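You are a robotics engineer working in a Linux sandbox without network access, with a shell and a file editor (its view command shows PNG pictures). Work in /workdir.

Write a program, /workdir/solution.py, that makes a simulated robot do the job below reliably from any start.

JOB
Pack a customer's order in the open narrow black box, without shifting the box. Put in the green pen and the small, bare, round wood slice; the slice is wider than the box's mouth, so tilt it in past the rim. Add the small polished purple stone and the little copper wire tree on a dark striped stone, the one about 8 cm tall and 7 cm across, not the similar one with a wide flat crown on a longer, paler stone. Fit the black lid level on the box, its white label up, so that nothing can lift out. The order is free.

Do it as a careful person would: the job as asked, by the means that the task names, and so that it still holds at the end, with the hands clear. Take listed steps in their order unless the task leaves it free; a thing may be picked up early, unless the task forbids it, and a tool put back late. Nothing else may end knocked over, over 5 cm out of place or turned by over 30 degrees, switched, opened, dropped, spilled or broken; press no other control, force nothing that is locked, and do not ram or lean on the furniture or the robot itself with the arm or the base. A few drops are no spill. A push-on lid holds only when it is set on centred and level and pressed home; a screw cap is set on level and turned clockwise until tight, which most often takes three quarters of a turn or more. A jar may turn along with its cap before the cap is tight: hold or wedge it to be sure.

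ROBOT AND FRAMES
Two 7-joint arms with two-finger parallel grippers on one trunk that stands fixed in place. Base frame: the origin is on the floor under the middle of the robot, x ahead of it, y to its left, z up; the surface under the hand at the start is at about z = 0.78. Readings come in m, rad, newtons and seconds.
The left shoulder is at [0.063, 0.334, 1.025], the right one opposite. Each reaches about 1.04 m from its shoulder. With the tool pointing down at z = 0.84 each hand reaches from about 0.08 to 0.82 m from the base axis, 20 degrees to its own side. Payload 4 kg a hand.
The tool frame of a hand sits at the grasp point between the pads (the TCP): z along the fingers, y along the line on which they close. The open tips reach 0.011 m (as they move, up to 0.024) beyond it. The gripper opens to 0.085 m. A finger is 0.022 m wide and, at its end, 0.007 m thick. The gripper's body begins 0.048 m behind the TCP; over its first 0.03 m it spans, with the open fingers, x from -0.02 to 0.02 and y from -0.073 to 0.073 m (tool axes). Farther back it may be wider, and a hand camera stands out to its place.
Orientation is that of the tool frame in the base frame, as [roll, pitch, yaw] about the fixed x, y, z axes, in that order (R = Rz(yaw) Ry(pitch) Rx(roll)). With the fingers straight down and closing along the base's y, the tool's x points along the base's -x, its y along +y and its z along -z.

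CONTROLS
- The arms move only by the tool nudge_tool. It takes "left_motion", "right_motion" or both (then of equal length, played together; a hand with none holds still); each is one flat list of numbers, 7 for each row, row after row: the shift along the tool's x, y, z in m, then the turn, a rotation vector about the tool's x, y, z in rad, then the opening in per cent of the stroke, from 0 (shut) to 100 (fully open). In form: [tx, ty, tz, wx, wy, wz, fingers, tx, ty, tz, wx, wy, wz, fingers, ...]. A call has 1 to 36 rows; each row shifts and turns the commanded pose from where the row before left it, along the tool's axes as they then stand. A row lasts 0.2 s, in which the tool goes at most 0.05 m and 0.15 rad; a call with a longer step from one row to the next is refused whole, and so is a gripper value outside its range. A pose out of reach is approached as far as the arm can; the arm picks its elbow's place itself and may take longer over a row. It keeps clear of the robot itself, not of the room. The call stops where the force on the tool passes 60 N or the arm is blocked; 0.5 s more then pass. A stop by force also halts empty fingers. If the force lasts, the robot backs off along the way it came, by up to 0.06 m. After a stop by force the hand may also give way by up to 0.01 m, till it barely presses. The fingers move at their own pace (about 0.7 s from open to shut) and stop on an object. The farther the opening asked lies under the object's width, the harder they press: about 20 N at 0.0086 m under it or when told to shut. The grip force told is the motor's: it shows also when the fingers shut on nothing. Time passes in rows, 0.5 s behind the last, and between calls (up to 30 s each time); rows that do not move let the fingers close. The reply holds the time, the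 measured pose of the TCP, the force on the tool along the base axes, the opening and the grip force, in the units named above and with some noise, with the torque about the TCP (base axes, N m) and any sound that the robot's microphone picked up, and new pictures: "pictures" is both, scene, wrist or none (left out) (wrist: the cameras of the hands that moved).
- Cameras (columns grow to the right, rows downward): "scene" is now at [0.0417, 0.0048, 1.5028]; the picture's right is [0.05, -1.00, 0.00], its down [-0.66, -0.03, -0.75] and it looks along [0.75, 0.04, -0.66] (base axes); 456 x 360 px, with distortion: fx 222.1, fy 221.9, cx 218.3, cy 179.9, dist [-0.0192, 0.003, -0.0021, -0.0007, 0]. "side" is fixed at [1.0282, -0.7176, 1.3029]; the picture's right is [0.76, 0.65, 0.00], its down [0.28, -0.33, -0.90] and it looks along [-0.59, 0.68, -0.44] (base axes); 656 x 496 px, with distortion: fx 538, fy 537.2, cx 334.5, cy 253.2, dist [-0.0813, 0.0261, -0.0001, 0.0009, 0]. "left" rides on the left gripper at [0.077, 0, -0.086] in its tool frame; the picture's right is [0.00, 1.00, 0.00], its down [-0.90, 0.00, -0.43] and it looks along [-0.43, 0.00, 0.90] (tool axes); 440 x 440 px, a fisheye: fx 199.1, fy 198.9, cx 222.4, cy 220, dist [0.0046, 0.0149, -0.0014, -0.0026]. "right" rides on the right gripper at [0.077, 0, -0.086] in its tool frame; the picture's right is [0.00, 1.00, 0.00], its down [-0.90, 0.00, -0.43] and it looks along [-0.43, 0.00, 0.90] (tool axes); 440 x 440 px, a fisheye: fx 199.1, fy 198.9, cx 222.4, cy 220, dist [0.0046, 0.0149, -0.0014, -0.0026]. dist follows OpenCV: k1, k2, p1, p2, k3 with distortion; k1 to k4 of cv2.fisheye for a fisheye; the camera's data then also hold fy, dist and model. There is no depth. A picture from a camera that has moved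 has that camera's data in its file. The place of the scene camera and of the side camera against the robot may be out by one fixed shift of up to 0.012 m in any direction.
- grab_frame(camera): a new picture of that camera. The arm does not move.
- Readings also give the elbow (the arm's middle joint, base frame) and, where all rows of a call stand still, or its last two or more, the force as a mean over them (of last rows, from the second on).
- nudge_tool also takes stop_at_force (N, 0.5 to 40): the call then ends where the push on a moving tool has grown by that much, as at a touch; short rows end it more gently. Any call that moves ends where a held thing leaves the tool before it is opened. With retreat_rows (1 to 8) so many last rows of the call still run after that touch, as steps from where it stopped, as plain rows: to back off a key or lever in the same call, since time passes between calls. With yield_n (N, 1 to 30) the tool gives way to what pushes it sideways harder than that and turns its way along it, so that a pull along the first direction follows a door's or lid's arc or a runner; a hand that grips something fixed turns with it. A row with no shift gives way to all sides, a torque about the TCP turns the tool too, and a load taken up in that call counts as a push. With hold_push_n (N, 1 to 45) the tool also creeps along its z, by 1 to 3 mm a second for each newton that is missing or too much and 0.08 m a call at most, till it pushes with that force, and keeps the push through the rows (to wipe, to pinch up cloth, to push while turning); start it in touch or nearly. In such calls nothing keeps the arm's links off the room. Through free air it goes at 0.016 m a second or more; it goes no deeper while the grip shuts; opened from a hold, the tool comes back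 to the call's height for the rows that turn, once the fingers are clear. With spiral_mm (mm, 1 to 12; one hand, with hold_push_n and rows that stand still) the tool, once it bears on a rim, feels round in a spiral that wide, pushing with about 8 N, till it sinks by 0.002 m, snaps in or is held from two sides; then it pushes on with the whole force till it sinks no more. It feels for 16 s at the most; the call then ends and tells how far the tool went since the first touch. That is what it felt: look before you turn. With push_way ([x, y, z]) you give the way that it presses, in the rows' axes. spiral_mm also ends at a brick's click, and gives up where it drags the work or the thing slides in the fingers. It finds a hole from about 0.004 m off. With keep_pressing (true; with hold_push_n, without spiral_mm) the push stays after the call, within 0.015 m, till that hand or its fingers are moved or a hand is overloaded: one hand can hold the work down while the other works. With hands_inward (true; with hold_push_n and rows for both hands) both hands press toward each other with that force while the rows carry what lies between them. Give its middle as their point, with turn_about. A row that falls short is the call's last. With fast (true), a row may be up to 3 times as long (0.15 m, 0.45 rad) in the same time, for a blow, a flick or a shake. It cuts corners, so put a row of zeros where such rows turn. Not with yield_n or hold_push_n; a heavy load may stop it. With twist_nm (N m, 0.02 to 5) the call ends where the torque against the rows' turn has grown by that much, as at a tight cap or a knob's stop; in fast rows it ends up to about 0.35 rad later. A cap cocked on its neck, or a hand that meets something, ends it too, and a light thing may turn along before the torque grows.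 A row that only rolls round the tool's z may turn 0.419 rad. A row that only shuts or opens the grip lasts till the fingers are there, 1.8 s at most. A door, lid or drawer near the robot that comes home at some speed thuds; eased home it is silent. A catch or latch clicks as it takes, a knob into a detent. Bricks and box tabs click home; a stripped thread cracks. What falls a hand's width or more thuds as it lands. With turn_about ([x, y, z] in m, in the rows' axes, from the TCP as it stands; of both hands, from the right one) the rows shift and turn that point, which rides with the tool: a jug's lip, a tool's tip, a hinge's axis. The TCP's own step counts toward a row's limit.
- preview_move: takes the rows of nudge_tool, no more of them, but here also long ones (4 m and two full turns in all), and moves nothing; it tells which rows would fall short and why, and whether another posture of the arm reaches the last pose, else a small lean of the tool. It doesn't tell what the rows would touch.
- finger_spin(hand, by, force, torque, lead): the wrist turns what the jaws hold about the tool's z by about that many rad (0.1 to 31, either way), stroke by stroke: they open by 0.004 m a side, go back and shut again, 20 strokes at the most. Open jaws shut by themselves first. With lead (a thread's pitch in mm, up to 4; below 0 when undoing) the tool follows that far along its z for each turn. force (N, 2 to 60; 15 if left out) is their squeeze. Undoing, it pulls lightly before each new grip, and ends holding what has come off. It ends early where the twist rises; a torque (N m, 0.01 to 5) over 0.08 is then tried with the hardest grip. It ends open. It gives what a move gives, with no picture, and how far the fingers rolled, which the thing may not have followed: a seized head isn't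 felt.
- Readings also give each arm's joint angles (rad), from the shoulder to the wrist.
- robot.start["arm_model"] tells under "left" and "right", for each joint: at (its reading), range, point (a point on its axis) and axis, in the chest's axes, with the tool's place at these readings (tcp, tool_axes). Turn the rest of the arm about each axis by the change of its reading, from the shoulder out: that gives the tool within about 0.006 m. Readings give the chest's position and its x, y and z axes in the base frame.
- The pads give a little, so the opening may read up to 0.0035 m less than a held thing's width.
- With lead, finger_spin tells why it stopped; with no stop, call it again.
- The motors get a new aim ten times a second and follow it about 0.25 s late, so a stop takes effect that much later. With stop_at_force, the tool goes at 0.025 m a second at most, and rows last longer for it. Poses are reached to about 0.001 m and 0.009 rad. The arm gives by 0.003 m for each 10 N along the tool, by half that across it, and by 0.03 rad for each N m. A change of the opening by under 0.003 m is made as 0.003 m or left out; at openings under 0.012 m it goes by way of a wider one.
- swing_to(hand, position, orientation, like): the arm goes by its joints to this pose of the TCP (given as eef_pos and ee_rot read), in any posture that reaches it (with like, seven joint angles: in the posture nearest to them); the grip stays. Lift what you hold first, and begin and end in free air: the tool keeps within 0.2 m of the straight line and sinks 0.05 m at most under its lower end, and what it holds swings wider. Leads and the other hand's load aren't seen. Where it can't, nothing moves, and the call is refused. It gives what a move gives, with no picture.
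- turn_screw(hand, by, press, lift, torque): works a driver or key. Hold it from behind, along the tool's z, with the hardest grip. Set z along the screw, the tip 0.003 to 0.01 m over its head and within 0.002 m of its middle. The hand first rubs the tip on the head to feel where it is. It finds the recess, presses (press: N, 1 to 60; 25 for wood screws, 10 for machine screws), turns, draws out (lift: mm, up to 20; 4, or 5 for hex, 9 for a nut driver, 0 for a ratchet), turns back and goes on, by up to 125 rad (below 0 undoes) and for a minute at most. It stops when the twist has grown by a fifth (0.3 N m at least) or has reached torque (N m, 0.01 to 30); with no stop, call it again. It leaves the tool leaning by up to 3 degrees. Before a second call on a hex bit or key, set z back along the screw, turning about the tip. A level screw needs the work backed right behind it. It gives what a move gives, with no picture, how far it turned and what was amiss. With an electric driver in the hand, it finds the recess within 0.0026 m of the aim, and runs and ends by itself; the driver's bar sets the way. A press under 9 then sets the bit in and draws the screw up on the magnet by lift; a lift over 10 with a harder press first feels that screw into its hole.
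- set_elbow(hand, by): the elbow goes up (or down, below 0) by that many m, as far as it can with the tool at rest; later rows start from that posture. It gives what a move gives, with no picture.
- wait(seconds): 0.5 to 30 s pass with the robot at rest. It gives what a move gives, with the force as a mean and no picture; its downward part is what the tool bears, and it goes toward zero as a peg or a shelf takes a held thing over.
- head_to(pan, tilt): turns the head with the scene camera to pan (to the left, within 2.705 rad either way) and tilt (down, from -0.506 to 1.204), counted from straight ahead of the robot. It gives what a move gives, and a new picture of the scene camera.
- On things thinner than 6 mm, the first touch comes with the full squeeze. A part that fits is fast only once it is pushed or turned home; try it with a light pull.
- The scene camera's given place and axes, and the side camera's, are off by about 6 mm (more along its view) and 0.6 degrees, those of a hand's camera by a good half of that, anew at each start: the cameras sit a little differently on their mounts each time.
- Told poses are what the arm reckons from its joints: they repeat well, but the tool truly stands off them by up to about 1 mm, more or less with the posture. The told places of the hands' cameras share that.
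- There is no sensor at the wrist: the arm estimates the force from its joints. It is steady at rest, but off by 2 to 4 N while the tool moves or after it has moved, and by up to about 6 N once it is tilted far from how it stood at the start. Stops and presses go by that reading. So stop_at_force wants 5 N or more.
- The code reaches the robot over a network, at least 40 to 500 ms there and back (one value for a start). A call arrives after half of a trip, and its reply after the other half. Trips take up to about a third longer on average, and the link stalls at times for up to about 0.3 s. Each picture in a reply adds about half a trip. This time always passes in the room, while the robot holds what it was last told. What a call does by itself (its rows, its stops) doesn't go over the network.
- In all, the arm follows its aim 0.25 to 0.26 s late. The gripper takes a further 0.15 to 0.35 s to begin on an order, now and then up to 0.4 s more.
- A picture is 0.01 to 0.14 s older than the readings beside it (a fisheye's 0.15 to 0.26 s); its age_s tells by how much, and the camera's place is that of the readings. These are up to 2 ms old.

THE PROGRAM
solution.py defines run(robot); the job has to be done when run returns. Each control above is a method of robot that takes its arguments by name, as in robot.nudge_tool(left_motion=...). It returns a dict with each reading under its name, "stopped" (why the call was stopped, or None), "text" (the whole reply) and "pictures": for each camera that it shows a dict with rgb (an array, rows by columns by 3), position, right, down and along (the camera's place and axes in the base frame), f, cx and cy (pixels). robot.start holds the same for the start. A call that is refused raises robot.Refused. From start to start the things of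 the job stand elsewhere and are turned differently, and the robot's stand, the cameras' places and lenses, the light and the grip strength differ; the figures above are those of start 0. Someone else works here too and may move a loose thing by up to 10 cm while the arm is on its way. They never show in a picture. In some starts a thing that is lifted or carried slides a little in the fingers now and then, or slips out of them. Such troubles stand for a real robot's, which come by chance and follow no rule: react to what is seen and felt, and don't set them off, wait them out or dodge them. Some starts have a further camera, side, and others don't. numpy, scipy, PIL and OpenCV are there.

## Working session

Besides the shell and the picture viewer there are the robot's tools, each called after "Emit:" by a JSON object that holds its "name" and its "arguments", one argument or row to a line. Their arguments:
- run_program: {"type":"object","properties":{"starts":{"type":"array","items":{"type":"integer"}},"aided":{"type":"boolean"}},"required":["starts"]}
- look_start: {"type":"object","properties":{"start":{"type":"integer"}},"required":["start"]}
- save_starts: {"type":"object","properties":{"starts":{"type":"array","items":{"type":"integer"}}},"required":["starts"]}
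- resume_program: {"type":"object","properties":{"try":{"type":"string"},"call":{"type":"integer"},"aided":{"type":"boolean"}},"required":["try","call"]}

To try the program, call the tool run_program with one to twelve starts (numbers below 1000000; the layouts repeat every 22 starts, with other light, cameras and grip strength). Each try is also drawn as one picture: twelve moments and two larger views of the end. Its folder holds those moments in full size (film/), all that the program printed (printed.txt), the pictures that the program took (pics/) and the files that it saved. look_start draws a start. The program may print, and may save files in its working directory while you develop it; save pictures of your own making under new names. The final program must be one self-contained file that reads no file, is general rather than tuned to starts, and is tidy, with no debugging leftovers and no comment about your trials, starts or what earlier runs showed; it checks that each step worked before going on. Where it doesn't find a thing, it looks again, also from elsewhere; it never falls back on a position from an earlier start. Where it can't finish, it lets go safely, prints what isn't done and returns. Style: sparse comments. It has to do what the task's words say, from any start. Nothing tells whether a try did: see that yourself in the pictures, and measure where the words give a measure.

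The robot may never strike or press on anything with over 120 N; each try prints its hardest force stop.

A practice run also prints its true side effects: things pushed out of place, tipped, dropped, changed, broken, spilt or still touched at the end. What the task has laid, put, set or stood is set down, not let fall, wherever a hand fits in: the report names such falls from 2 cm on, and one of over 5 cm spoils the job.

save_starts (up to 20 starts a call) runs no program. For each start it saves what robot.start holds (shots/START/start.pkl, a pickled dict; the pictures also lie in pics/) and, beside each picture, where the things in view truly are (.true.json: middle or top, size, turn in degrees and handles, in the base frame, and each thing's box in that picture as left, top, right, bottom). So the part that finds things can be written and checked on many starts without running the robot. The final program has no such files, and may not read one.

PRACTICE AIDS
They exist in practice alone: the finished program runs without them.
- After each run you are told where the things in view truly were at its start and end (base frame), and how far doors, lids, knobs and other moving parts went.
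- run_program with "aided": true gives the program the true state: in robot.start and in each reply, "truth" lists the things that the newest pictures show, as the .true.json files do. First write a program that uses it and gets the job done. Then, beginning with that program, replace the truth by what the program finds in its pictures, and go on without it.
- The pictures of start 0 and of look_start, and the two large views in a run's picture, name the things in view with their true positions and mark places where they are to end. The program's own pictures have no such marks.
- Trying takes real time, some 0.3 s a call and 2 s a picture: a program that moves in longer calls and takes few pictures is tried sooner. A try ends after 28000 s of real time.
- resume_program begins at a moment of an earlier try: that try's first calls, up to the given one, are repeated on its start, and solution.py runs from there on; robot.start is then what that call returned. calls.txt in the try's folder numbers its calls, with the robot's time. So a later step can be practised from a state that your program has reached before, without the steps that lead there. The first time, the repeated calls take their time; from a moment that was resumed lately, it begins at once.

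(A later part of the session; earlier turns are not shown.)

```bash
cd /workdir && cat src/d_move.py && cat src/x_dev.py
```

```text
# ---------------------------------------------------------------- moving

PLAIN = [-0.86, 0.38, 0.0, 1.54, 0.0, 1.22, 0.0]


class Trouble(Exception):
    """A step did not work out; the caller looks again and tries anew."""


class Arms:
    def __init__(self, robot):
        self.robot = robot
        self.state = robot.start
        self.opening = {hand: STROKE for hand in SHOULDER}

    def pose(self, hand):
        T = shift(*self.state[hand + "_eef_pos"])
        T[:3, :3] = Rotation.from_euler("xyz", self.state[hand + "_ee_rot"]).as_matrix()
        return T

    def gap(self, hand):
        return self.state[hand + "_finger_gap"]

    def path(self, hand, goals, step, spin):
        """Evenly spaced poses through the goals, turning the way that the wrist's end stops allow."""
        poses = [self.pose(hand)]
        roll = np.pi + OUTWARD[hand] * self.state[hand + "_joint angles"][6]
        for goal in goals:
            a, b = poses[-1][:3, 3], goal[:3, 3]
            (lean_a, yaw_a), (lean_b, yaw_b) = lean_and_yaw(poses[-1]), lean_and_yaw(goal)
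            swing = wrap(yaw_b - yaw_a)

            def at(t):
                return tool_pose(a + (b - a) * t, lean_a + (lean_b - lean_a) * t, yaw_a + swing * t)

            rolls = [posture(hand, at(t))[3] for t in np.linspace(0, 1, 12)]
            reached = roll + np.unwrap(rolls)[-1] - rolls[0]
            if abs(swing) > 0.25 or np.linalg.norm(b - a) > 0.16:
                laps = np.round((reached - rolls[-1]) / (2 * np.pi))
                swing, reached = swing + 2 * np.pi * laps, reached - 2 * np.pi * laps
            roll = reached
            count = max(np.linalg.norm(b - a) / step, (abs(swing) + np.linalg.norm(lean_b - lean_a)) / spin, 1)
            poses += [at(t) for t in np.linspace(0, 1, int(np.ceil(count)) + 1)[1:]]
        return poses

    def rows(self, hand, poses):
        steps = [inverse(a) @ b for a, b in zip(poses, poses[1:])]
        fingers = float(np.clip(100 * self.opening[hand] / STROKE, 0, 100))
        return [[*S[:3, 3], *Rotation.from_matrix(S[:3, :3]).as_rotvec(), fingers] for S in steps]

    def play(self, paths, **options):
        """Runs the paths of one or both hands together. Returns why the robot stopped early, or None."""
        count = max(len(poses) for poses in paths.values())
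        rows = {hand: self.rows(hand, poses + poses[-1:] * (count - len(poses))) for hand, poses in paths.items()}
        for first in range(0, count - 1, 36):
            motions = {hand + "_motion": [float(v) for row in r[first:first + 36] for v in row] for hand, r in rows.items()}
            self.state = self.robot.nudge_tool(**motions, **options)
            if self.state["stopped"]:
                break
        return self.state["stopped"]

    def miss(self, hand, goal):
        error = inverse(goal) @ self.pose(hand)
        return np.linalg.norm(error[:3, 3]) + 0.1 * angle_of(error)

    def go(self, goals, step=0.04):
        """Moves one or both hands through free air, each through its list of goals, and lets them settle."""
        for _ in range(2):
            paths = {hand: self.path(hand, poses, step, 0.13) + poses[-1:] * 3 for hand, poses in goals.items()}
            if self.play(paths):
                raise Trouble(self.state["stopped"])
            for hand in goals:
                self.raise_elbow(hand)
            goals = {hand: poses[-1:] for hand, poses in goals.items() if self.miss(hand, poses[-1]) > 0.006}
            if not goals:
                return
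        raise Trouble("a pose was out of reach")

    def raise_elbow(self, hand):
        """Brings back an elbow that has drifted sideways, as the plans count on it being up."""
        way = unit(apply(self.pose(hand), (0, 0, -WRIST)) - SHOULDER[hand])
        side = unit(np.array([-way[1], way[0], 0.0]))
        elbow = np.array(self.state[hand + "_elbow"]) - SHOULDER[hand]
        if abs(elbow @ side) > 0.5 * elbow @ np.cross(way, side):
            self.state = self.robot.set_elbow(hand=hand, by=0.3)

    def unwind(self, hand, goal):
        """Swings the arm to the goal in its plain posture, if the shoulder or the wrist has flipped over."""
        joints = self.state[hand + "_joint angles"]
        if min(joints[1], joints[5]) < 0 or self.miss(hand, goal) > 0.03:
            orientation = Rotation.from_matrix(goal[:3, :3]).as_euler("xyz").tolist()
            self.state = self.robot.swing_to(hand=hand, position=goal[:3, 3].tolist(), orientation=orientation, like=PLAIN)

    def feel(self, hand, goals, force=7.0):
        """Moves slowly through the goals until something is touched. Returns whether it was."""
        return bool(self.play({hand: self.path(hand, goals, 0.005, 0.04) + goals[-1:] * 2}, stop_at_force=force))

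    def fingers(self, hand, opening):
        self.opening[hand] = min(max(opening, 0.0), STROKE)
        self.play({hand: [self.pose(hand)] * 3})

    def grasp(self, hand, width, force):
        """Closes on a thing of about that width with at least that force. Returns whether such a thing is held."""
        for opening in (width - 0.004, width - 0.009) if width > 0.012 else (0.0,):
            self.fingers(hand, opening)
            if self.holding(hand) and self.state[hand + "_gripper_force"] > force:
                break
        return self.holding(hand) and self.gap(hand) < width + 0.009

    def holding(self, hand):
        return self.state[hand + "_gripper_force"] > 2 and self.gap(hand) > max(self.opening[hand] + 0.001, 0.005)


import pickle, traceback, time
NAMES={'black packing box':'box','black packing box lid':'lid','pen':'pen','tumbled amethyst':'stone','small wood slice':'slice','little copper tree':'tree'}
LOG=open('log.txt','w'); SHOTS=[]; TRUTH={}; CALLS=[0]; JOB=[None]
def log(*a): print('%3d'%CALLS[0],*a,file=LOG,flush=True)
print_=print
def print(*a,**k):
    if k: return print_(*a,**k)
    log('!!',*a)
def true_pose(n):
    t=TRUTH[n]; return t
def r1(v): return np.round(np.array(v)*1000,1).tolist()
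TR=open('trace.txt','w')
def trace(n,k,x):
    o=['%3d %s t%.1f'%(CALLS[0],n[:5],x.get('time',0) or 0)]
    if n in('set_elbow','swing_to'): h=k['hand']; o.append('%s pos %s q %s'%(h,x[h+'_eef_pos'],x[h+'_joint angles']))
    if n=='swing_to': log('  SWING',h)
    for h in SHOULDER:
        m=k.get(h+'_motion')
        if m: o.append('%s rows %d f%.1f pos %s gap %.4f grip %.1f F %s q %s'%(h[0],len(m)//7,m[-1]*0.852,x[h+'_eef_pos'],x[h+'_finger_gap'],x[h+'_gripper_force'],x[h+'_wrist_force'],np.round(x[h+'_joint angles'],2).tolist()))
    o+=[l for l in x['text'].splitlines() if l.strip() and not any(l.startswith(w) for w in ('left joints','right joints','left_','right_','time','chest','head','truth'))and n!='grab_frame']
    print_(' '.join(o)[:700],file=TR,flush=True)
class Spy:
    def __init__(s,r): s.r=r; s.start=r.start; s.Refused=r.Refused; s.take(r.start)
    def take(s,x):
        for t in x.get('truth') or []:
            if t['name'] in NAMES: TRUTH[NAMES[t['name']]]=dict(t,call=CALLS[0])
    def __getattr__(s,n):
        def f(**k):
            x=getattr(s.r,n)(**k); CALLS[0]+=1; s.take(x)
            trace(n,k,x)
            if x.get('stopped'): 'as much as was asked' in x['stopped'] or log('   stop:',x['stopped'][:110])
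            if x.get('sound'): log('   sound:',x['sound'])
            return x
        return f
def terr(n,T):
    t=TRUTH.get(n)
    if not t or t['call']<CALLS[0]-1: return ''
    c=apply(inverse(T),t['centre'])-(0,0,SIZE[n][2]/2); per=360 if n in('pen','tree') else 180
    a=(t['yaw']+(90 if n in('box','lid') else 0)-np.degrees(heading(T))+per/2)%per-per/2
    return 'true off %s %.1f° tilt %s/%.0f'%(r1(c),a,t['tilt'],np.degrees(np.arccos(np.clip(T[2,2],-1,1))))
def wrapm(cls,name,after=None,before=None):
    old=getattr(cls,name)
    def new(self,*a,**k):
        if before: before(self,*a,**k)
        x=old(self,*a,**k)
        if after: after(self,x,*a,**k)
        return x
    setattr(cls,name,new)
def a_look(j,v,*a):
    SHOTS.append(dict(v.picture,cam=(a[0] if a and a[0] else j.hand),tool=v.tool,gap=v.gap,call=CALLS[0],by=traceback.extract_stack()[-3].name,load=j.load and j.load.name,held=j.load and j.load.held,things=dict(j.bench.things) if j.bench else {},truth={k:t for k,t in TRUTH.items() if t['call']==CALLS[0]},mount=v.mount))
wrapm(Job,'look',a_look)
def a_survey(j,x,*a):
    log('survey',np.round([j.bench.front,j.bench.back,j.bench.right],3),{n:np.round(T[:2,3],3).tolist() for n,T in j.bench.things.items()})
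wrapm(Job,'survey',a_survey)
wrapm(Job,'relocate',lambda j,x,n,v:log('  see',n,x,terr(n,j.bench.things[n])))
wrapm(Job,'pick',before=lambda j,n,p:log('PICK',n,p.hand,'cost %.1f'%p.cost,'via' if p.target[2,3]>0.5 else 'direct','end',j.end,np.round(j.bench.things[n][:2,3],3),'lean %.0f'%np.degrees(np.arccos(-p.grip.pose[2,2])),'w %.0f'%(p.grip.width*1000)))
wrapm(Arms,'grasp',lambda a,x,h,w,f:log('  grasp',x,a.gap(h),a.state[h+'_gripper_force']))
wrapm(Job,'feel_table',lambda j,x,g,gr:log('  table',r1(x[2,3]-g[2,3])))
_fit=fit; LASTQ=[0]
def fit(*a):
    m,q=_fit(*a); LASTQ[0]=q; return m,q
wrapm(Load,'__init__',lambda l,x,n,h:setattr(l,'gripped',h))
def tslide(l,v):
    t=TRUTH.get(l.name)
    if not t or t['call']<CALLS[0]: return ''
    return 'TRUE slide %s tilt %s/%.0f'%(np.round((apply(inverse(v.tool),t['centre'])-middle_of(l.name,l.gripped))*1000).astype(int).tolist(),t['tilt'],np.degrees(np.arccos(np.clip((v.tool@l.gripped)[2,2],-1,1))))
def a_follow(l,x,v):
    log('  inhand',l.name,x,'q %.2f gap %.4f slid'%(LASTQ[0],v.gap),np.round((middle_of(l.name,l.held)-middle_of(l.name,l.gripped))*1000).astype(int).tolist(),'%.0f°'%np.degrees(angle_of(inverse(l.held)@l.gripped)),tslide(l,v))
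wrapm(Load,'follow',a_follow)
_ib=place_in_box
def place_in_box(n,v,b):
    x=_ib(n,v,b); t=TRUTH.get(n); log('  in_box',n,'True' if x is not None else 'NOT SEEN',x is not None and round(x*1000),t and r1(apply(inverse(b),t['centre']))); return x
_rw=rolling_way
def rolling_way(p,e,y):
    if y>0: log('  ROLL',round(p*1000),e)
    return _rw(p,e,y)
def content(j):
    B=j.bench.things.get('box')
    if B is None: return ''
    return ' | '.join('%s %s t%s z%s'%(n,np.round(apply(inverse(B),t['centre'])[:2]*1000).astype(int).tolist(),t['tilt'],t['foot_top_z']) for n,t in TRUTH.items() if t['call']==CALLS[0] and np.linalg.norm(apply(inverse(B),t['centre'])[:2])<0.08)
def b_let(j,o):
    if j.load: log('  release',j.load.name,'bottom',r1(apply(j.arms.pose(j.hand)@j.load.held,thing_points(j.load.name))[:,2].min()-TABLE),'gap',j.arms.gap(j.hand))
wrapm(Job,'let_go',before=b_let)
wrapm(Job,'put_in',lambda j,x,p:log('  in',sorted(j.done),content(j)))
wrapm(Job,'put_on',lambda j,x,p:log('  on q %.2f'%LASTQ[0],sorted(j.done),content(j)))
_run=run
def run(robot):
    try: _run(Spy(robot))
    except Exception: log(traceback.format_exc()); print_('CRASH')
    finally: pickle.dump(SHOTS,open('log.pkl','wb'))

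_go=Arms.go
def go(a,goals,**k):
    try: _go(a,goals,**k)
    except Trouble as t:
        if 'reach' in str(t):
            for h,g in goals.items(): log('   REACH',h,'goal',np.round(g[-1][:3,3],3),'z',np.round(g[-1][:3,2],2),'x',np.round(g[-1][:3,0],2),'posture',np.round(posture(h,g[-1]),2),'miss %.3f'%a.miss(h,g[-1]),np.round(a.state[h+'_joint angles'],2))
        raise
Arms.go=go

wrapm(Job,'press_lid',lambda j,x:log('  pressed'))
```

```bash
cd /workdir && cat src/e_job.py
```

```text
# ---------------------------------------------------------------- the job

ORDER = ("pen", "stone", "slice", "tree", "lid")
# Where the left hand stops to look over the bench: x, y, z, yaw and forward lean. The right hand keeps beside it.
STATIONS = [(0.50, 0.47, 1.06, 1.2, 0.0), (0.57, 0.44, 0.98, 1.9, 0.25), (0.46, 0.38, 0.96, 2.6, 0.0),
            (0.58, 0.32, 1.06, 3.3, 0.3), (0.50, 0.27, 0.96, 4.3, 0.0), (0.56, 0.20, 0.97, 4.5, 0.35),
            (0.47, 0.15, 1.04, 3.6, 0.0), (0.57, 0.10, 0.98, 2.6, 0.35), (0.54, 0.04, 0.96, 1.4, 0.35)]


class Moved(Trouble):
    """A thing was found again a little way off; the rest of the bench is still known."""


def parked(hand):
    return tool_pose((0.36, 0.68 * OUTWARD[hand], 1.0), np.zeros(3), np.pi + 0.86 * OUTWARD[hand])


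class Job:
    def __init__(self, robot):
        self.robot, self.arms = robot, Arms(robot)
        self.mounts = {hand: np.zeros(6) for hand in SHOULDER}
        self.bench = None
        self.hand, self.load = None, None
        self.end = 1
        self.surveys = 0
        self.upset, self.stale = False, True
        self.released, self.done = set(), set()

    # ---- looking

    def look(self, hand=None):
        hand = hand or self.hand
        picture = self.robot.grab_frame(camera=hand)["pictures"][hand]
        return View(picture, self.arms.pose(hand), self.arms.gap(hand), self.mounts[hand])

    def survey(self):
        """Looks over the whole bench with both hands, each time from other places, and finds what is still to be packed."""
        offset = np.array([-0.02 * (self.surveys % 3), 0.03 * (self.surveys % 2), 0.0])
        self.surveys += 1
        if self.hand:
            self.park()
        views = []
        for *place, yaw, lean in STATIONS:
            self.arms.go({hand: [tool_pose(offset + place - (0, 0.46 * (hand == "right"), 0), (0, -lean, 0), yaw * OUTWARD[hand])]
                          for hand in SHOULDER})
            views += [self.look(hand) for hand in SHOULDER]
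        self.park()
        if self.bench is None:
            calibrate(views, self.mounts)
            self.bench = Bench(*bench_edges(views))
        bench = self.bench
        if "box" in bench.things:
            self.relocate("box", views)
        for name in SIZE:
            if name not in self.done and not (name == "box" and name in bench.things):
                bench.things.pop(name, None)
                pose, margin = locate(name, views, bench.area())
                if margin > 0 and not bench.over_box(middle_of(name, pose)):
                    bench.things[name] = pose
        bench.stock = stock_map(views, bench.back, bench.things)
        self.stale = False

    def relocate(self, name, views):
        """Brings a thing's pose up to date from fresh views. Returns whether they show it."""
        known = self.bench.things[name]
        pose, margin = refit(name, views, known)
        if margin < 0.1:
            elsewhere = locate(name, views, self.bench.area(*known[:2, 3], 0.16))
            pose, margin = max((pose, margin + 0.1), elsewhere, key=lambda f: f[1])
        if margin > 0:
            flipped = name == "box" and angle_of(inverse(known) @ pose) > np.pi / 2
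            self.bench.things[name] = pose @ HALF_TURN if flipped else pose
        return margin > 0

    def confirm(self, name, view):
        known = self.bench.things[name]
        if not self.relocate(name, [view]):
            raise Trouble(f"the {name} is not where it was")
        change = inverse(known) @ self.bench.things[name]
        if np.linalg.norm(change[:3, 3]) > 0.008 or angle_of(change) > (0.6 if name == "stone" else 0.3):
            raise Moved(f"the {name} has moved")

    def check_load(self):
        """Measures how the load sits in the fingers now. Returns the view past it."""
        view = self.look()
        if not self.arms.holding(self.hand):
            raise Trouble(f"the {self.load.name} left the fingers")
        if not self.load.follow(view):
            raise Trouble(f"the {self.load.name} has slid in the fingers")
        return view.past(self.load)

    def go_over_box(self, hand=None):
        """Takes an empty hand's camera over the middle of the box."""
        box = self.bench.things["box"]
        hand = hand or self.hand or ("left" if box[1, 3] > 0 else "right")
        self.use(hand)
        poses = [box @ turn(z=yaw) @ shift(0.065, 0, RIM + 0.06) @ DOWN for yaw in np.arange(8) * np.pi / 4]
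        now = self.arms.pose(hand)
        self.arms.opening[hand] = STROKE
        self.travel(min(poses, key=lambda T: 2 * strain(hand, self.above(T)) + angle_of(inverse(now) @ T)))

    def look_into_box(self, hand=None):
        self.go_over_box(hand)
        view = self.look()
        if not self.relocate("box", [view]):
            raise Trouble("the box is not where it was")
        return view

    def find_in_box(self, name):
        view = self.look_into_box()
        return place_in_box(name, view, self.bench.things["box"])

    # ---- carrying

    def park(self, hands=tuple(SHOULDER)):
        self.arms.opening.update({hand: STROKE for hand in hands})
        with suppress(Trouble):
            self.arms.go({hand: [parked(hand)] for hand in hands})
        for hand in hands:
            self.arms.unwind(hand, parked(hand))
        self.hand = None

    def use(self, hand):
        if self.hand not in (None, hand):
            self.park([self.hand])
        self.hand = hand

    def above(self, T):
        return self.bench.raised(T, self.load.name, self.load.held) if self.load else self.bench.raised(T)

    def rise(self):
        now, load = self.arms.pose(self.hand), self.load
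        if load and (now @ load.held)[0, 3] > self.bench.back - 0.01:
            self.arms.go({self.hand: self.bench.way_out(now, load.name, load.held)}, step=0.02)
        self.arms.go({self.hand: [self.above(self.arms.pose(self.hand))]}, step=0.02)

    def travel(self, goal):
        """Goes to the point above the goal at which hand and load clear the bench, clearing it all the way."""
        goal = self.above(goal)
        poses = [self.above(T) for T in self.arms.path(self.hand, [goal], 0.03, 0.12)[1:]]
        self.arms.go({self.hand: poses}, step=0.045)

    def lower(self, goals):
        if self.arms.feel(self.hand, goals):
            raise Trouble("something is in the way")

    def pick(self, name, plan):
        arms, hand, grip, things = self.arms, plan.hand, plan.grip, self.bench.things
        self.use(hand)
        self.bench.tries[hand, grip.pose.tobytes()] += 1
        arms.opening[hand] = STROKE
        self.travel(things[name] @ grip.pose)
        view = self.look()
        self.confirm(name, view)
        if name == "lid" and not labelled([view], things[name]):
            raise Trouble("the lid's label is not up")
        arms.opening[hand] = grip.opening
        self.lower([shift(z=0.045) @ things[name] @ grip.pose])
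        self.confirm(name, self.look())
        goal = things[name] @ grip.pose
        self.lower([shift(z=0.03) @ goal, shift(z=0.008) @ goal])
        if name in ("pen", "stone"):
            goal = self.feel_table(goal, grip)
        if arms.feel(hand, [goal]) and arms.miss(hand, goal) > 0.003:
            raise Trouble(f"the fingers did not get round the {name}")
        if not arms.grasp(hand, grip.width, 2 if name == "stone" else 12):
            raise Trouble(f"the fingers missed the {name}")
        self.load = Load(name, inverse(grip.pose))

    def feel_table(self, goal, grip):
        """Corrects the height of a low grip by touching the table with the open fingers."""
        open_tips = apply(goal, hand_points(grip.opening))[:, 2].min()
        touched = self.arms.feel(self.hand, [shift(z=TABLE - open_tips - 0.005) @ goal], force=6.0)
        error = self.arms.pose(self.hand)[2, 3] - goal[2, 3] + open_tips - TABLE
        if error > 0.004:
            raise Trouble("the fingers landed on something")
        return shift(z=error * touched) @ goal

    def let_go(self, opening):
        self.arms.fingers(self.hand, opening)
        self.load = None

    def set_down(self, spot, opening):
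        arms, name, goal = self.arms, self.load.name, spot @ inverse(self.load.held)
        self.rise()
        self.travel(goal)
        arms.feel(self.hand, [shift(z=0.02) @ goal, shift(z=-0.008) @ goal], force=6.0)
        if not arms.holding(self.hand):
            raise Trouble(f"the {name} left the fingers")
        if arms.pose(self.hand)[2, 3] > goal[2, 3] + 0.02:
            raise Trouble(f"the {name} did not reach the table")
        self.bench.things[name] = on_table(*spot[:2, 3], heading(spot))
        self.let_go(opening)
        arms.feel(self.hand, [arms.pose(self.hand) @ shift(z=-0.025)])
        self.rise()

    # ---- packing

    def put_in(self, plan):
        arms, hand, load, things = self.arms, self.hand, self.load, self.bench.things

        def way(aside=0.0):
            slide = attitude_of(load.held @ plan.grip.pose)
            if angle_of(slide) > 0.35:
                raise Trouble(f"the {load.name} has turned in the fingers")
            attitude = plan.target @ inverse(slide) if load.name in ("pen", "tree") else plan.target
            return [things["box"] @ shift(y=aside) @ T for T in way_in(load.name, load.held, plan.grip.width, attitude, self.end)]

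        if load.name in ("pen", "slice"):
            load.learn(self.look())
        self.rise()
        self.travel(way()[0])
        for aside in (0.0, 0.0025, -0.0025):
            self.confirm("box", self.check_load())
            poses = way(aside)
            touched = arms.feel(hand, poses)
            bottom = apply(arms.pose(hand) @ load.held, thing_points(load.name))[:, 2].min() - TABLE - FLOOR
            back = [T for T in poses[::-1] if T[2, 3] > arms.pose(hand)[2, 3] + 0.002]
            if not touched or not arms.holding(hand) or bottom < 0.017:
                break
            arms.feel(hand, back + [self.above(poses[0])], force=25.0)
        else:
            raise Trouble(f"the {load.name} does not go in")
        if arms.holding(hand):
            self.released.add(load.name)
        self.let_go(max(arms.gap(hand), plan.grip.width) + 0.006)
        arms.feel(hand, back + [self.above(poses[0])], force=25.0)
        del things[load.name]
        if self.find_in_box(load.name) is None:
            raise Trouble(f"the {load.name} does not show in the box")
        self.done.add(load.name)

    def make_room(self):
        """Rolls the slice to an end of the box if it lies where the tree is to stand."""
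        for _ in range(3):
            place = self.find_in_box("slice")
            if place is not None and abs(place) > 0.01:
                self.end = int(np.sign(place))
            if place is None or abs(place) > 0.02:
                return
            box = self.bench.things["box"]
            ways = [(hand, [box @ T for T in rolling_way(place, self.end, yaw)])
                    for hand in SHOULDER for yaw in (np.pi / 2, -np.pi / 2)]
            hand, way = min(ways, key=lambda w: sum(strain(w[0], T) for T in w[1]) + (w[0] != self.hand))
            self.use(hand)
            self.arms.opening[hand] = 0.0
            self.travel(way[0])
            blocked = self.arms.feel(hand, way[:3])
            self.arms.feel(hand, way[:1] if blocked else way[3:], force=25.0)

    def put_on(self, plan):
        arms, hand, load, things = self.arms, self.hand, self.load, self.bench.things
        turned = turn(z=np.pi * (abs(heading(plan.target @ inverse(plan.grip.pose))) > 1.5))

        def tool(lid):
            return things["box"] @ lid @ turned @ inverse(load.held)

        for corner, push in (((1, 1), 0.001), ((-1, -1), 0.002), ((1, -1), 0.003)):
            self.rise()
            self.travel(tool(shift(z=RIM)))
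            self.check_load()
            arms.feel(hand, [tool(T) for T in lid_way(corner, push)])
            self.check_load()
            if np.linalg.norm((arms.pose(hand) @ load.held - things["box"] @ SEATED)[:3, 3]) < 0.008:
                break
        else:
            raise Trouble("the lid does not go on")
        self.let_go(STROKE)
        del things["lid"]
        self.rise()
        self.press_lid()

    def press_lid(self):
        """Checks that the lid lies on the box, label up, and presses it home at both ends."""
        arms, hand, box = self.arms, self.hand, self.bench.things["box"]
        view = self.look()
        lid, margin = refit("lid", [view], box @ SEATED)
        if margin < 0 or np.linalg.norm((lid - box @ SEATED)[:3, 3]) > 0.012 or not labelled([view], lid):
            raise Trouble("the lid does not sit on the box")
        arms.fingers(hand, 0.02)
        attitude = tool_pose(np.zeros(3), np.zeros(3), lean_and_yaw(arms.pose(hand))[1])
        for x in (-0.045, 0.045):
            top = shift(*apply(lid, (x, 0, SIZE["lid"][2] + tip_reach(0.02)))) @ attitude
            arms.go({hand: [shift(z=0.025) @ top]})
            touched = arms.feel(hand, [shift(z=-0.016) @ top], force=10.0)
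            height = (arms.pose(hand) - top)[2, 3]
            arms.go({hand: [shift(z=0.025) @ top]})
            if not touched or height > 0.004:
                raise Trouble("the lid is not home")
        self.rise()
        self.done.add("lid")

    def advance(self, name):
        """Packs the thing, or first moves it to where it can be gripped for that."""
        if not self.done & {"stone", "slice", "tree"}:
            self.end = self.bench.better_end()
        if name == "tree":
            self.make_room()
        direct = self.bench.packing_plan(name, self.end)
        detour = NO_PLAN if direct.cost < 4 else self.bench.shifting_plan(name, self.end)
        if detour.cost + 3 < direct.cost:
            self.pick(name, detour)
            self.set_down(detour.target, detour.grip.opening)
        elif direct is NO_PLAN:
            raise Trouble(f"there is no way to grip the {name}")
        elif name == "lid":
            self.look_into_box(direct.hand)
            self.pick(name, direct)
            self.put_on(direct)
        else:
            self.pick(name, direct)
            self.put_in(direct)

    # ---- the whole

    def recover(self):
        """Leaves the hand empty and clear of the bench."""
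        if self.load and self.arms.holding(self.hand):
            name, gap = self.load.name, self.arms.gap(self.hand)
            grip = Grip(inverse(self.load.held), min(gap + 0.02, STROKE), gap, 0)
            was = self.bench.things[name]
            rest = inverse(on_table(*was[:2, 3], heading(was))) @ was
            spots = [spot @ rest for spot in self.bench.free_spots(name)[:120]] + [was]
            self.set_down(min(spots, key=lambda spot: self.bench.grip_cost(self.hand, name, spot, grip)), grip.opening)
        elif self.hand:
            self.let_go(self.arms.gap(self.hand) + 0.012)
            self.rise()
        self.upset = False

    def step(self, name):
        if self.upset:
            self.recover()
        if self.stale:
            self.survey()
        things = self.bench.things
        if "box" not in things:
            raise Trouble("the box is not to be seen")
        if name in things:
            return self.advance(name)
        if name == "lid":
            self.go_over_box()
            self.press_lid()
        elif self.find_in_box(name) is not None or name in self.released:
            self.done.add(name)
        else:
            raise Trouble(f"the {name} is not to be seen")

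    def run(self):
        for name in ORDER:
            if name == "lid" and len(self.done) < len(ORDER) - 1:
                break
            for _ in range(8):
                try:
                    self.step(name)
                except (Trouble, self.robot.Refused) as trouble:
                    print(f"{name}: {trouble}")
                    self.upset, self.stale = True, self.stale or not isinstance(trouble, Moved)
                if name in self.done:
                    break
        with suppress(Trouble, self.robot.Refused):
            if self.upset:
                self.recover()
            self.park()


def run(robot):
    job = Job(robot)
    job.run()
    missing = [name for name in ORDER if name not in job.done]
    print("Not done: " + ", ".join(missing) if missing else "The order is packed and the lid is on.")
```

```bash
cd /workdir && cat src/b1_view.py src/b4_locate.py
```

```text
# ---------------------------------------------------------------- pictures

def blur(image, sigma):
    return cv2.GaussianBlur(image, (0, 0), sigma)


def plane(xs, ys, z):
    x, y = np.meshgrid(xs, ys, indexing="ij")
    return np.stack([x, y, np.full_like(x, z)], -1).astype(np.float32)


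class View:
    """A picture from a hand camera. mount holds that camera's shift and turn from its told place."""

    def __init__(self, picture, tool, gap, mount, covers=()):
        self.picture, self.tool, self.gap, self.mount, self.covers = picture, tool, gap, mount, covers
        self.focal = np.array([picture["f"], picture["fy"]])
        self.centre = np.array([picture["cx"], picture["cy"]])
        self.told = shift(*picture["position"])
        self.told[:3, :3] = Rotation.from_matrix(np.transpose([picture[k] for k in ("right", "down", "along")])).as_matrix()
        self.rgb = picture["rgb"].astype(np.float32)
        self.maps = {}

    @property
    def pose(self):
        return self.told @ shift(*self.mount[:3]) @ turn(*self.mount[3:])

    def past(self, load):
        """The same view, less what the load hides."""
        return View(self.picture, self.tool, self.gap, self.mount, [apply(load.held, thing_points(load.name))])

    def bend(self, angle):
        k, a2 = self.picture["dist"], angle * angle
        return 1 + a2 * (float(k[0]) + a2 * (float(k[1]) + a2 * (float(k[2]) + a2 * float(k[3]))))

    def project(self, points):
        points = np.asarray(points)
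        seen = apply(inverse(self.pose).astype(points.dtype), points)
        off_axis = np.hypot(seen[..., 0], seen[..., 1]) + 1e-9
        angle = np.minimum(np.arctan2(off_axis, seen[..., 2]), 1.5)
        return seen[..., :2] * (angle * self.bend(angle) / off_axis)[..., None] * self.focal + self.centre

    def rays(self, pixels):
        flat = (np.asarray(pixels) - self.centre) / self.focal
        radius = np.linalg.norm(flat, axis=-1, keepdims=True) + 1e-9
        angle = radius
        for _ in range(4):
            angle = radius / self.bend(angle)
        return np.concatenate([flat * np.sin(angle) / radius, np.cos(angle)], -1) @ self.pose[:3, :3].T

    def at_height(self, pixels, z):
        rays, eye = self.rays(pixels), self.pose[:3, 3]
        return eye + rays * (z - eye[2]) / np.minimum(rays[..., 2:], -1e-3)

    def map(self, make):
        if make not in self.maps:
            self.maps[make] = make(self).astype(np.float32)
        return self.maps[make]

    def read(self, make, pixels):
        pixels = np.asarray(pixels, np.float32)
        flat = pixels.reshape(-1, 2)
        padded = np.vstack([flat, np.zeros((-len(flat) % 512, 2), np.float32)]).reshape(-1, 512, 2)
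        image = self.map(make)
        values = cv2.remap(image, padded, None, cv2.INTER_LINEAR).reshape(-1, *image.shape[2:])
        return values[:len(flat)].reshape(pixels.shape[:-1] + image.shape[2:])

    def sample(self, make, points):
        """A map's values where the points show, and whether they do."""
        pixels = self.project(points)
        return self.read(make, pixels), self.read(open_view, pixels) > 0.99


def open_view(view):
    """Where the picture shows more than the hand itself."""
    mask = np.zeros(view.rgb.shape[:2], np.uint8)
    cv2.circle(mask, tuple(view.centre.astype(int)), int(1.1 * view.focal[0]), 1, -1)
    mask[[0, -1]] = mask[:, [0, -1]] = 0
    y, z = view.gap / 2, tip_reach(view.gap)
    half = [block((-0.012, y, z - 0.04), (0.012, y + 0.013, z), 0.01),
            np.vstack([block((-0.021, y - 0.004, z - 0.05), (0.021, y + 0.034, z - 0.036), 0.01),
                       block((-0.021, 0.004, -0.1), (0.021, 0.07, -0.09), 0.01)]),
            block((-0.04, 0, -0.13), (0.04, 0.04, -0.066), 0.01)]
    for part in [*half, *(part * (1, -1, 1) for part in half), *view.covers]:
        pixels = view.project(apply(view.tool, part))
        cv2.fillConvexPoly(mask, cv2.convexHull(np.int32(pixels.round())), 0)
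    return cv2.erode(mask, np.ones((3, 3)))


def colour(view):
    return view.rgb


def grain(view):
    brightness = np.log(view.rgb.sum(2) + 30)
    return np.tanh(12 * (blur(brightness, 0.7) - blur(brightness, 5)))


def table_matches(views, reach):
    """Pixel pairs at which two views show the same spot of the table's grain."""
    pitch, size = 0.001, 44
    xs, ys = np.arange(0.3, 0.8, pitch), np.arange(-0.55, 0.7, pitch)
    table = plane(xs, ys, TABLE)
    flats = []
    for view in views:
        values, shown = view.sample(grain, table)
        near = np.linalg.norm(table - view.pose[:3, 3], axis=-1) < 1.5 * (view.pose[2, 3] - TABLE)
        flats.append((values, shown & near))
    found = {}
    for i, j in product(range(reach, len(xs) - size - reach, 30), range(reach, len(ys) - size - reach, 30)):
        wide = np.s_[i - reach:i + size + reach, j - reach:j + size + reach]
        showing = [k for k, (_, shown) in enumerate(flats) if shown[wide].all()]
        for a, b in combinations(showing, 2):
            fit = cv2.matchTemplate(flats[b][0][wide], flats[a][0][i:i + size, j:j + size], cv2.TM_CCOEFF_NORMED)
            p, q = np.unravel_index(fit.argmax(), fit.shape)
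            if fit[p, q] < 0.55 or not (0 < p < 2 * reach and 0 < q < 2 * reach):
                continue
            slope = np.array([fit[p + 1, q] - fit[p - 1, q], fit[p, q + 1] - fit[p, q - 1]]) / 2
            curve = 2 * fit[p, q] - np.array([fit[p + 1, q] + fit[p - 1, q], fit[p, q + 1] + fit[p, q - 1]])
            if curve.min() > 0.02:
                spot = table[i + size // 2, j + size // 2].astype(float)
                found.setdefault((a, b), []).append((spot, spot + pitch * np.append((p - reach, q - reach) + slope / curve, 0)))
    return [(views[a], views[b], views[a].project(np.array(s)[:, 0]), views[b].project(np.array(s)[:, 1]))
            for (a, b), s in found.items()]


def calibrate(views, mounts):
    """Finds how each hand camera sits on its mount: all views must agree on the table top."""
    def disagreement(values):
        for mount, part in zip(mounts.values(), values.reshape(-1, 6)):
            mount[:] = part
        gaps = [(a.at_height(p, TABLE) - b.at_height(q, TABLE))[:, :2].ravel() for a, b, p, q in matches]
        return np.concatenate(gaps + [0.1 * values]) / 0.001

    values = np.zeros(6 * len(mounts))
    for reach, scales in ((16, (3.0, 1.0)), (4, (0.4,))):
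        matches = table_matches(views, reach)
        for scale in scales:
            values = least_squares(disagreement, values, loss="cauchy", f_scale=scale, x_scale=0.001, max_nfev=15).x
    for view in views:
        view.maps.pop(open_view)
    return disagreement(values)


# ---------------------------------------------------------------- locating

ENOUGH = {"box": 0.55, "lid": 0.62, "pen": 0.5, "stone": 0.45, "slice": 0.55, "tree": 0.6, "fallen tree": 0.52}
# Fits count a turn as the shift that it gives at this radius.
LEVER = 0.035


def fit(name, views, place, slack):
    slack = np.array(slack)
    return fit_tree(views, place, slack) if name == "tree" else fit_outline(LOOKS[name], views, place, slack)


def refit(name, views, pose):
    """The pose near the given one that suits the views best, and by how much it passes as that thing."""
    middle = middle_of(name, pose)

    def place(move, view=None):
        x, y, yaw, z, roll, pitch = np.append(move[:len(slack)], np.zeros(3))[:6]
        return shift(*middle + (x, y, z)) @ turn(roll / LEVER, pitch / LEVER, yaw / LEVER) @ shift(*-middle) @ pose

    slack = (0.01, 0.01, 1e-5 if name == "slice" else 0.01) + (() if upright(pose) else (0.0015, 0.006, 0.006))
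    near = showing(views, middle, 6)
    if not near:
        return pose, -1.0
    move, quality = fit(name, near, place, slack)
    if name == "pen":
        grip, shown = zip(*(view.sample(black, apply(place(move), [(x, 0.001, 0.006) for x in (0.028, 0.045)])) for view in near))
        quality *= 0.5 + 0.5 * (np.sum(np.multiply(grip, shown)) + 0.5) / (np.sum(shown) + 0.7)
    return place(move), quality - ENOUGH[name if upright(pose) else "fallen tree"]


def locate(name, views, area):
    """Like refit, for the best pose within the area. A tree may also stand behind it, among the stock."""
    def best(guesses):
        return max((refit(name, views, guess) for guess in guesses), key=lambda f: f[1], default=(None, -1.0))

    if name != "tree":
        return best(candidates(name, views, area))
    standing = best(tree_candidates(views, np.add(area, (0, 0.11, 0, 0)), [np.eye(4)], 10))
    # A single view leaves too much freedom to tell a fallen tree.
    if standing[1] > 0.08 or len(views) == 1:
        return standing
    fallen = best(tree_candidates(views, area, FALLEN, 4))
    return fallen if fallen[1] > standing[1] + 0.08 * (standing[1] > 0) else standing


class Load:
    """A thing in the fingers; held is its pose in the tool frame."""

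    def __init__(self, name, held):
        self.name, self.held, self.bias = name, held, np.eye(4)

    def measure(self, view):
        """Its pose as the view shows it, or None. It can only have slid or swung between the pads."""
        pads = shift(z=tip_reach(view.gap) - 0.006)

        def slid(move):
            return pads @ shift(*move[:3]) @ turn(0, move[3] / LEVER, move[4] / LEVER) @ inverse(pads) @ start

        slack = (0.002, 0.0005, 0.001, 0.0003 if self.name == "slice" else 0.002, 0.0005)
        fits = []
        for z, swing in product((0, 0.005, -0.005), (0, -0.004, 0.004, -0.008, 0.008)):
            start = self.held @ inverse(self.bias)
            start = slid((0, 0, z, swing, 0))
            move, quality = fit(self.name, [view], lambda move, view: view.tool @ slid(move), slack)
            fits.append((quality - 5 * (abs(z) + abs(swing)), slid(move)))
            if quality > ENOUGH[self.name] + 0.15:
                break
        quality, seen = max(fits, key=lambda f: f[0])
        return seen if quality > 0.85 * ENOUGH[self.name] else None

    def learn(self, view):
        """Notes how far off the measurement is while the thing still lies where it was found."""
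        seen = self.measure(view)
        if seen is not None:
            self.bias = inverse(seen) @ self.held

    def follow(self, view):
        """Brings held up to date. Returns whether the thing was recognised."""
        seen = self.held if self.name == "stone" else self.measure(view)
        if seen is not None:
            self.held = seen @ self.bias
        return seen is not None


def dim_wood(view):
    return ramp(ratio(view, 1, 2), 0.06, 0.14) * ramp(ratio(view, 0, 1), 0.36, 0.26) * (1 - view.map(green))


def place_in_box(name, view, box):
    """Where along the box the thing shows in a view from over its mouth, or None."""
    tint, height = {"pen": (green, 0.01), "stone": (purple, 0.012), "slice": (dim_wood, 0.038), "tree": (copper, 0.065)}[name]
    xs = np.arange(-INNER[0], INNER[0], 0.001)
    values, shown = view.sample(tint, apply(box, plane(xs, np.arange(-INNER[1], INNER[1], 0.001), height)))
    amount = cv2.GaussianBlur(values * shown, (0, 0), 200 * SIZE[name][1], borderType=cv2.BORDER_CONSTANT).max(1)
    return xs[amount.argmax()] if amount.max() > 0.5 else None


def labelled(views, lid):
    """Whether the lid shows a bright patch on its top."""
    top = apply(lid, plane(np.arange(-0.078, 0.078, 0.002), np.arange(-0.03, 0.03, 0.002), SIZE["lid"][2]))
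    shades = [np.exp(values[shown]) for values, shown in (view.sample(shade, top) for view in views) if shown.sum() > 500]
    return any(np.percentile(values, 98) > 1.6 * np.median(values) for values in shades)


def smooth_table(view):
    brightness = np.log(view.rgb.sum(2) + 60)
    roughness = blur(np.sqrt(abs(brightness - blur(brightness, 1.5))), 1.0) ** 2
    return ramp(roughness, 0.03, 0.018) * blur(view.map(bare_table), 1.0)


def stock_map(views, back, things):
    """Distance to the stock along the back of the bench, below 0 inside it. Free is what bare table shows through."""
    pitch = 0.005
    xs, ys = np.arange(back - 0.025, back + 0.15, pitch), np.arange(-0.7, 0.8, pitch)
    taken = np.zeros((len(xs), len(ys)), bool)
    for z in (0.03, 0.05, 0.07):
        votes = sum(np.multiply(*view.sample(smooth_table, plane(xs, ys, TABLE + z))) for view in views)
        taken |= blur(np.minimum(votes, 1.5), 0.8) < 0.65
    for name, pose in things.items():
        taken &= distances(name, pose, plane(xs, ys, TABLE + 0.005).reshape(-1, 3)).reshape(taken.shape) > 0.006
    taken[-1] = True
    distance = pitch * (distance_transform_edt(~taken) - distance_transform_edt(taken))

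    def lookup(points):
        cells = (points[:, :2] - (xs[0], ys[0])).T / pitch
        return map_coordinates(distance, cells, order=1, mode="nearest") + 3 * np.maximum(xs[0] - points[:, 0], 0)

    return lookup
```

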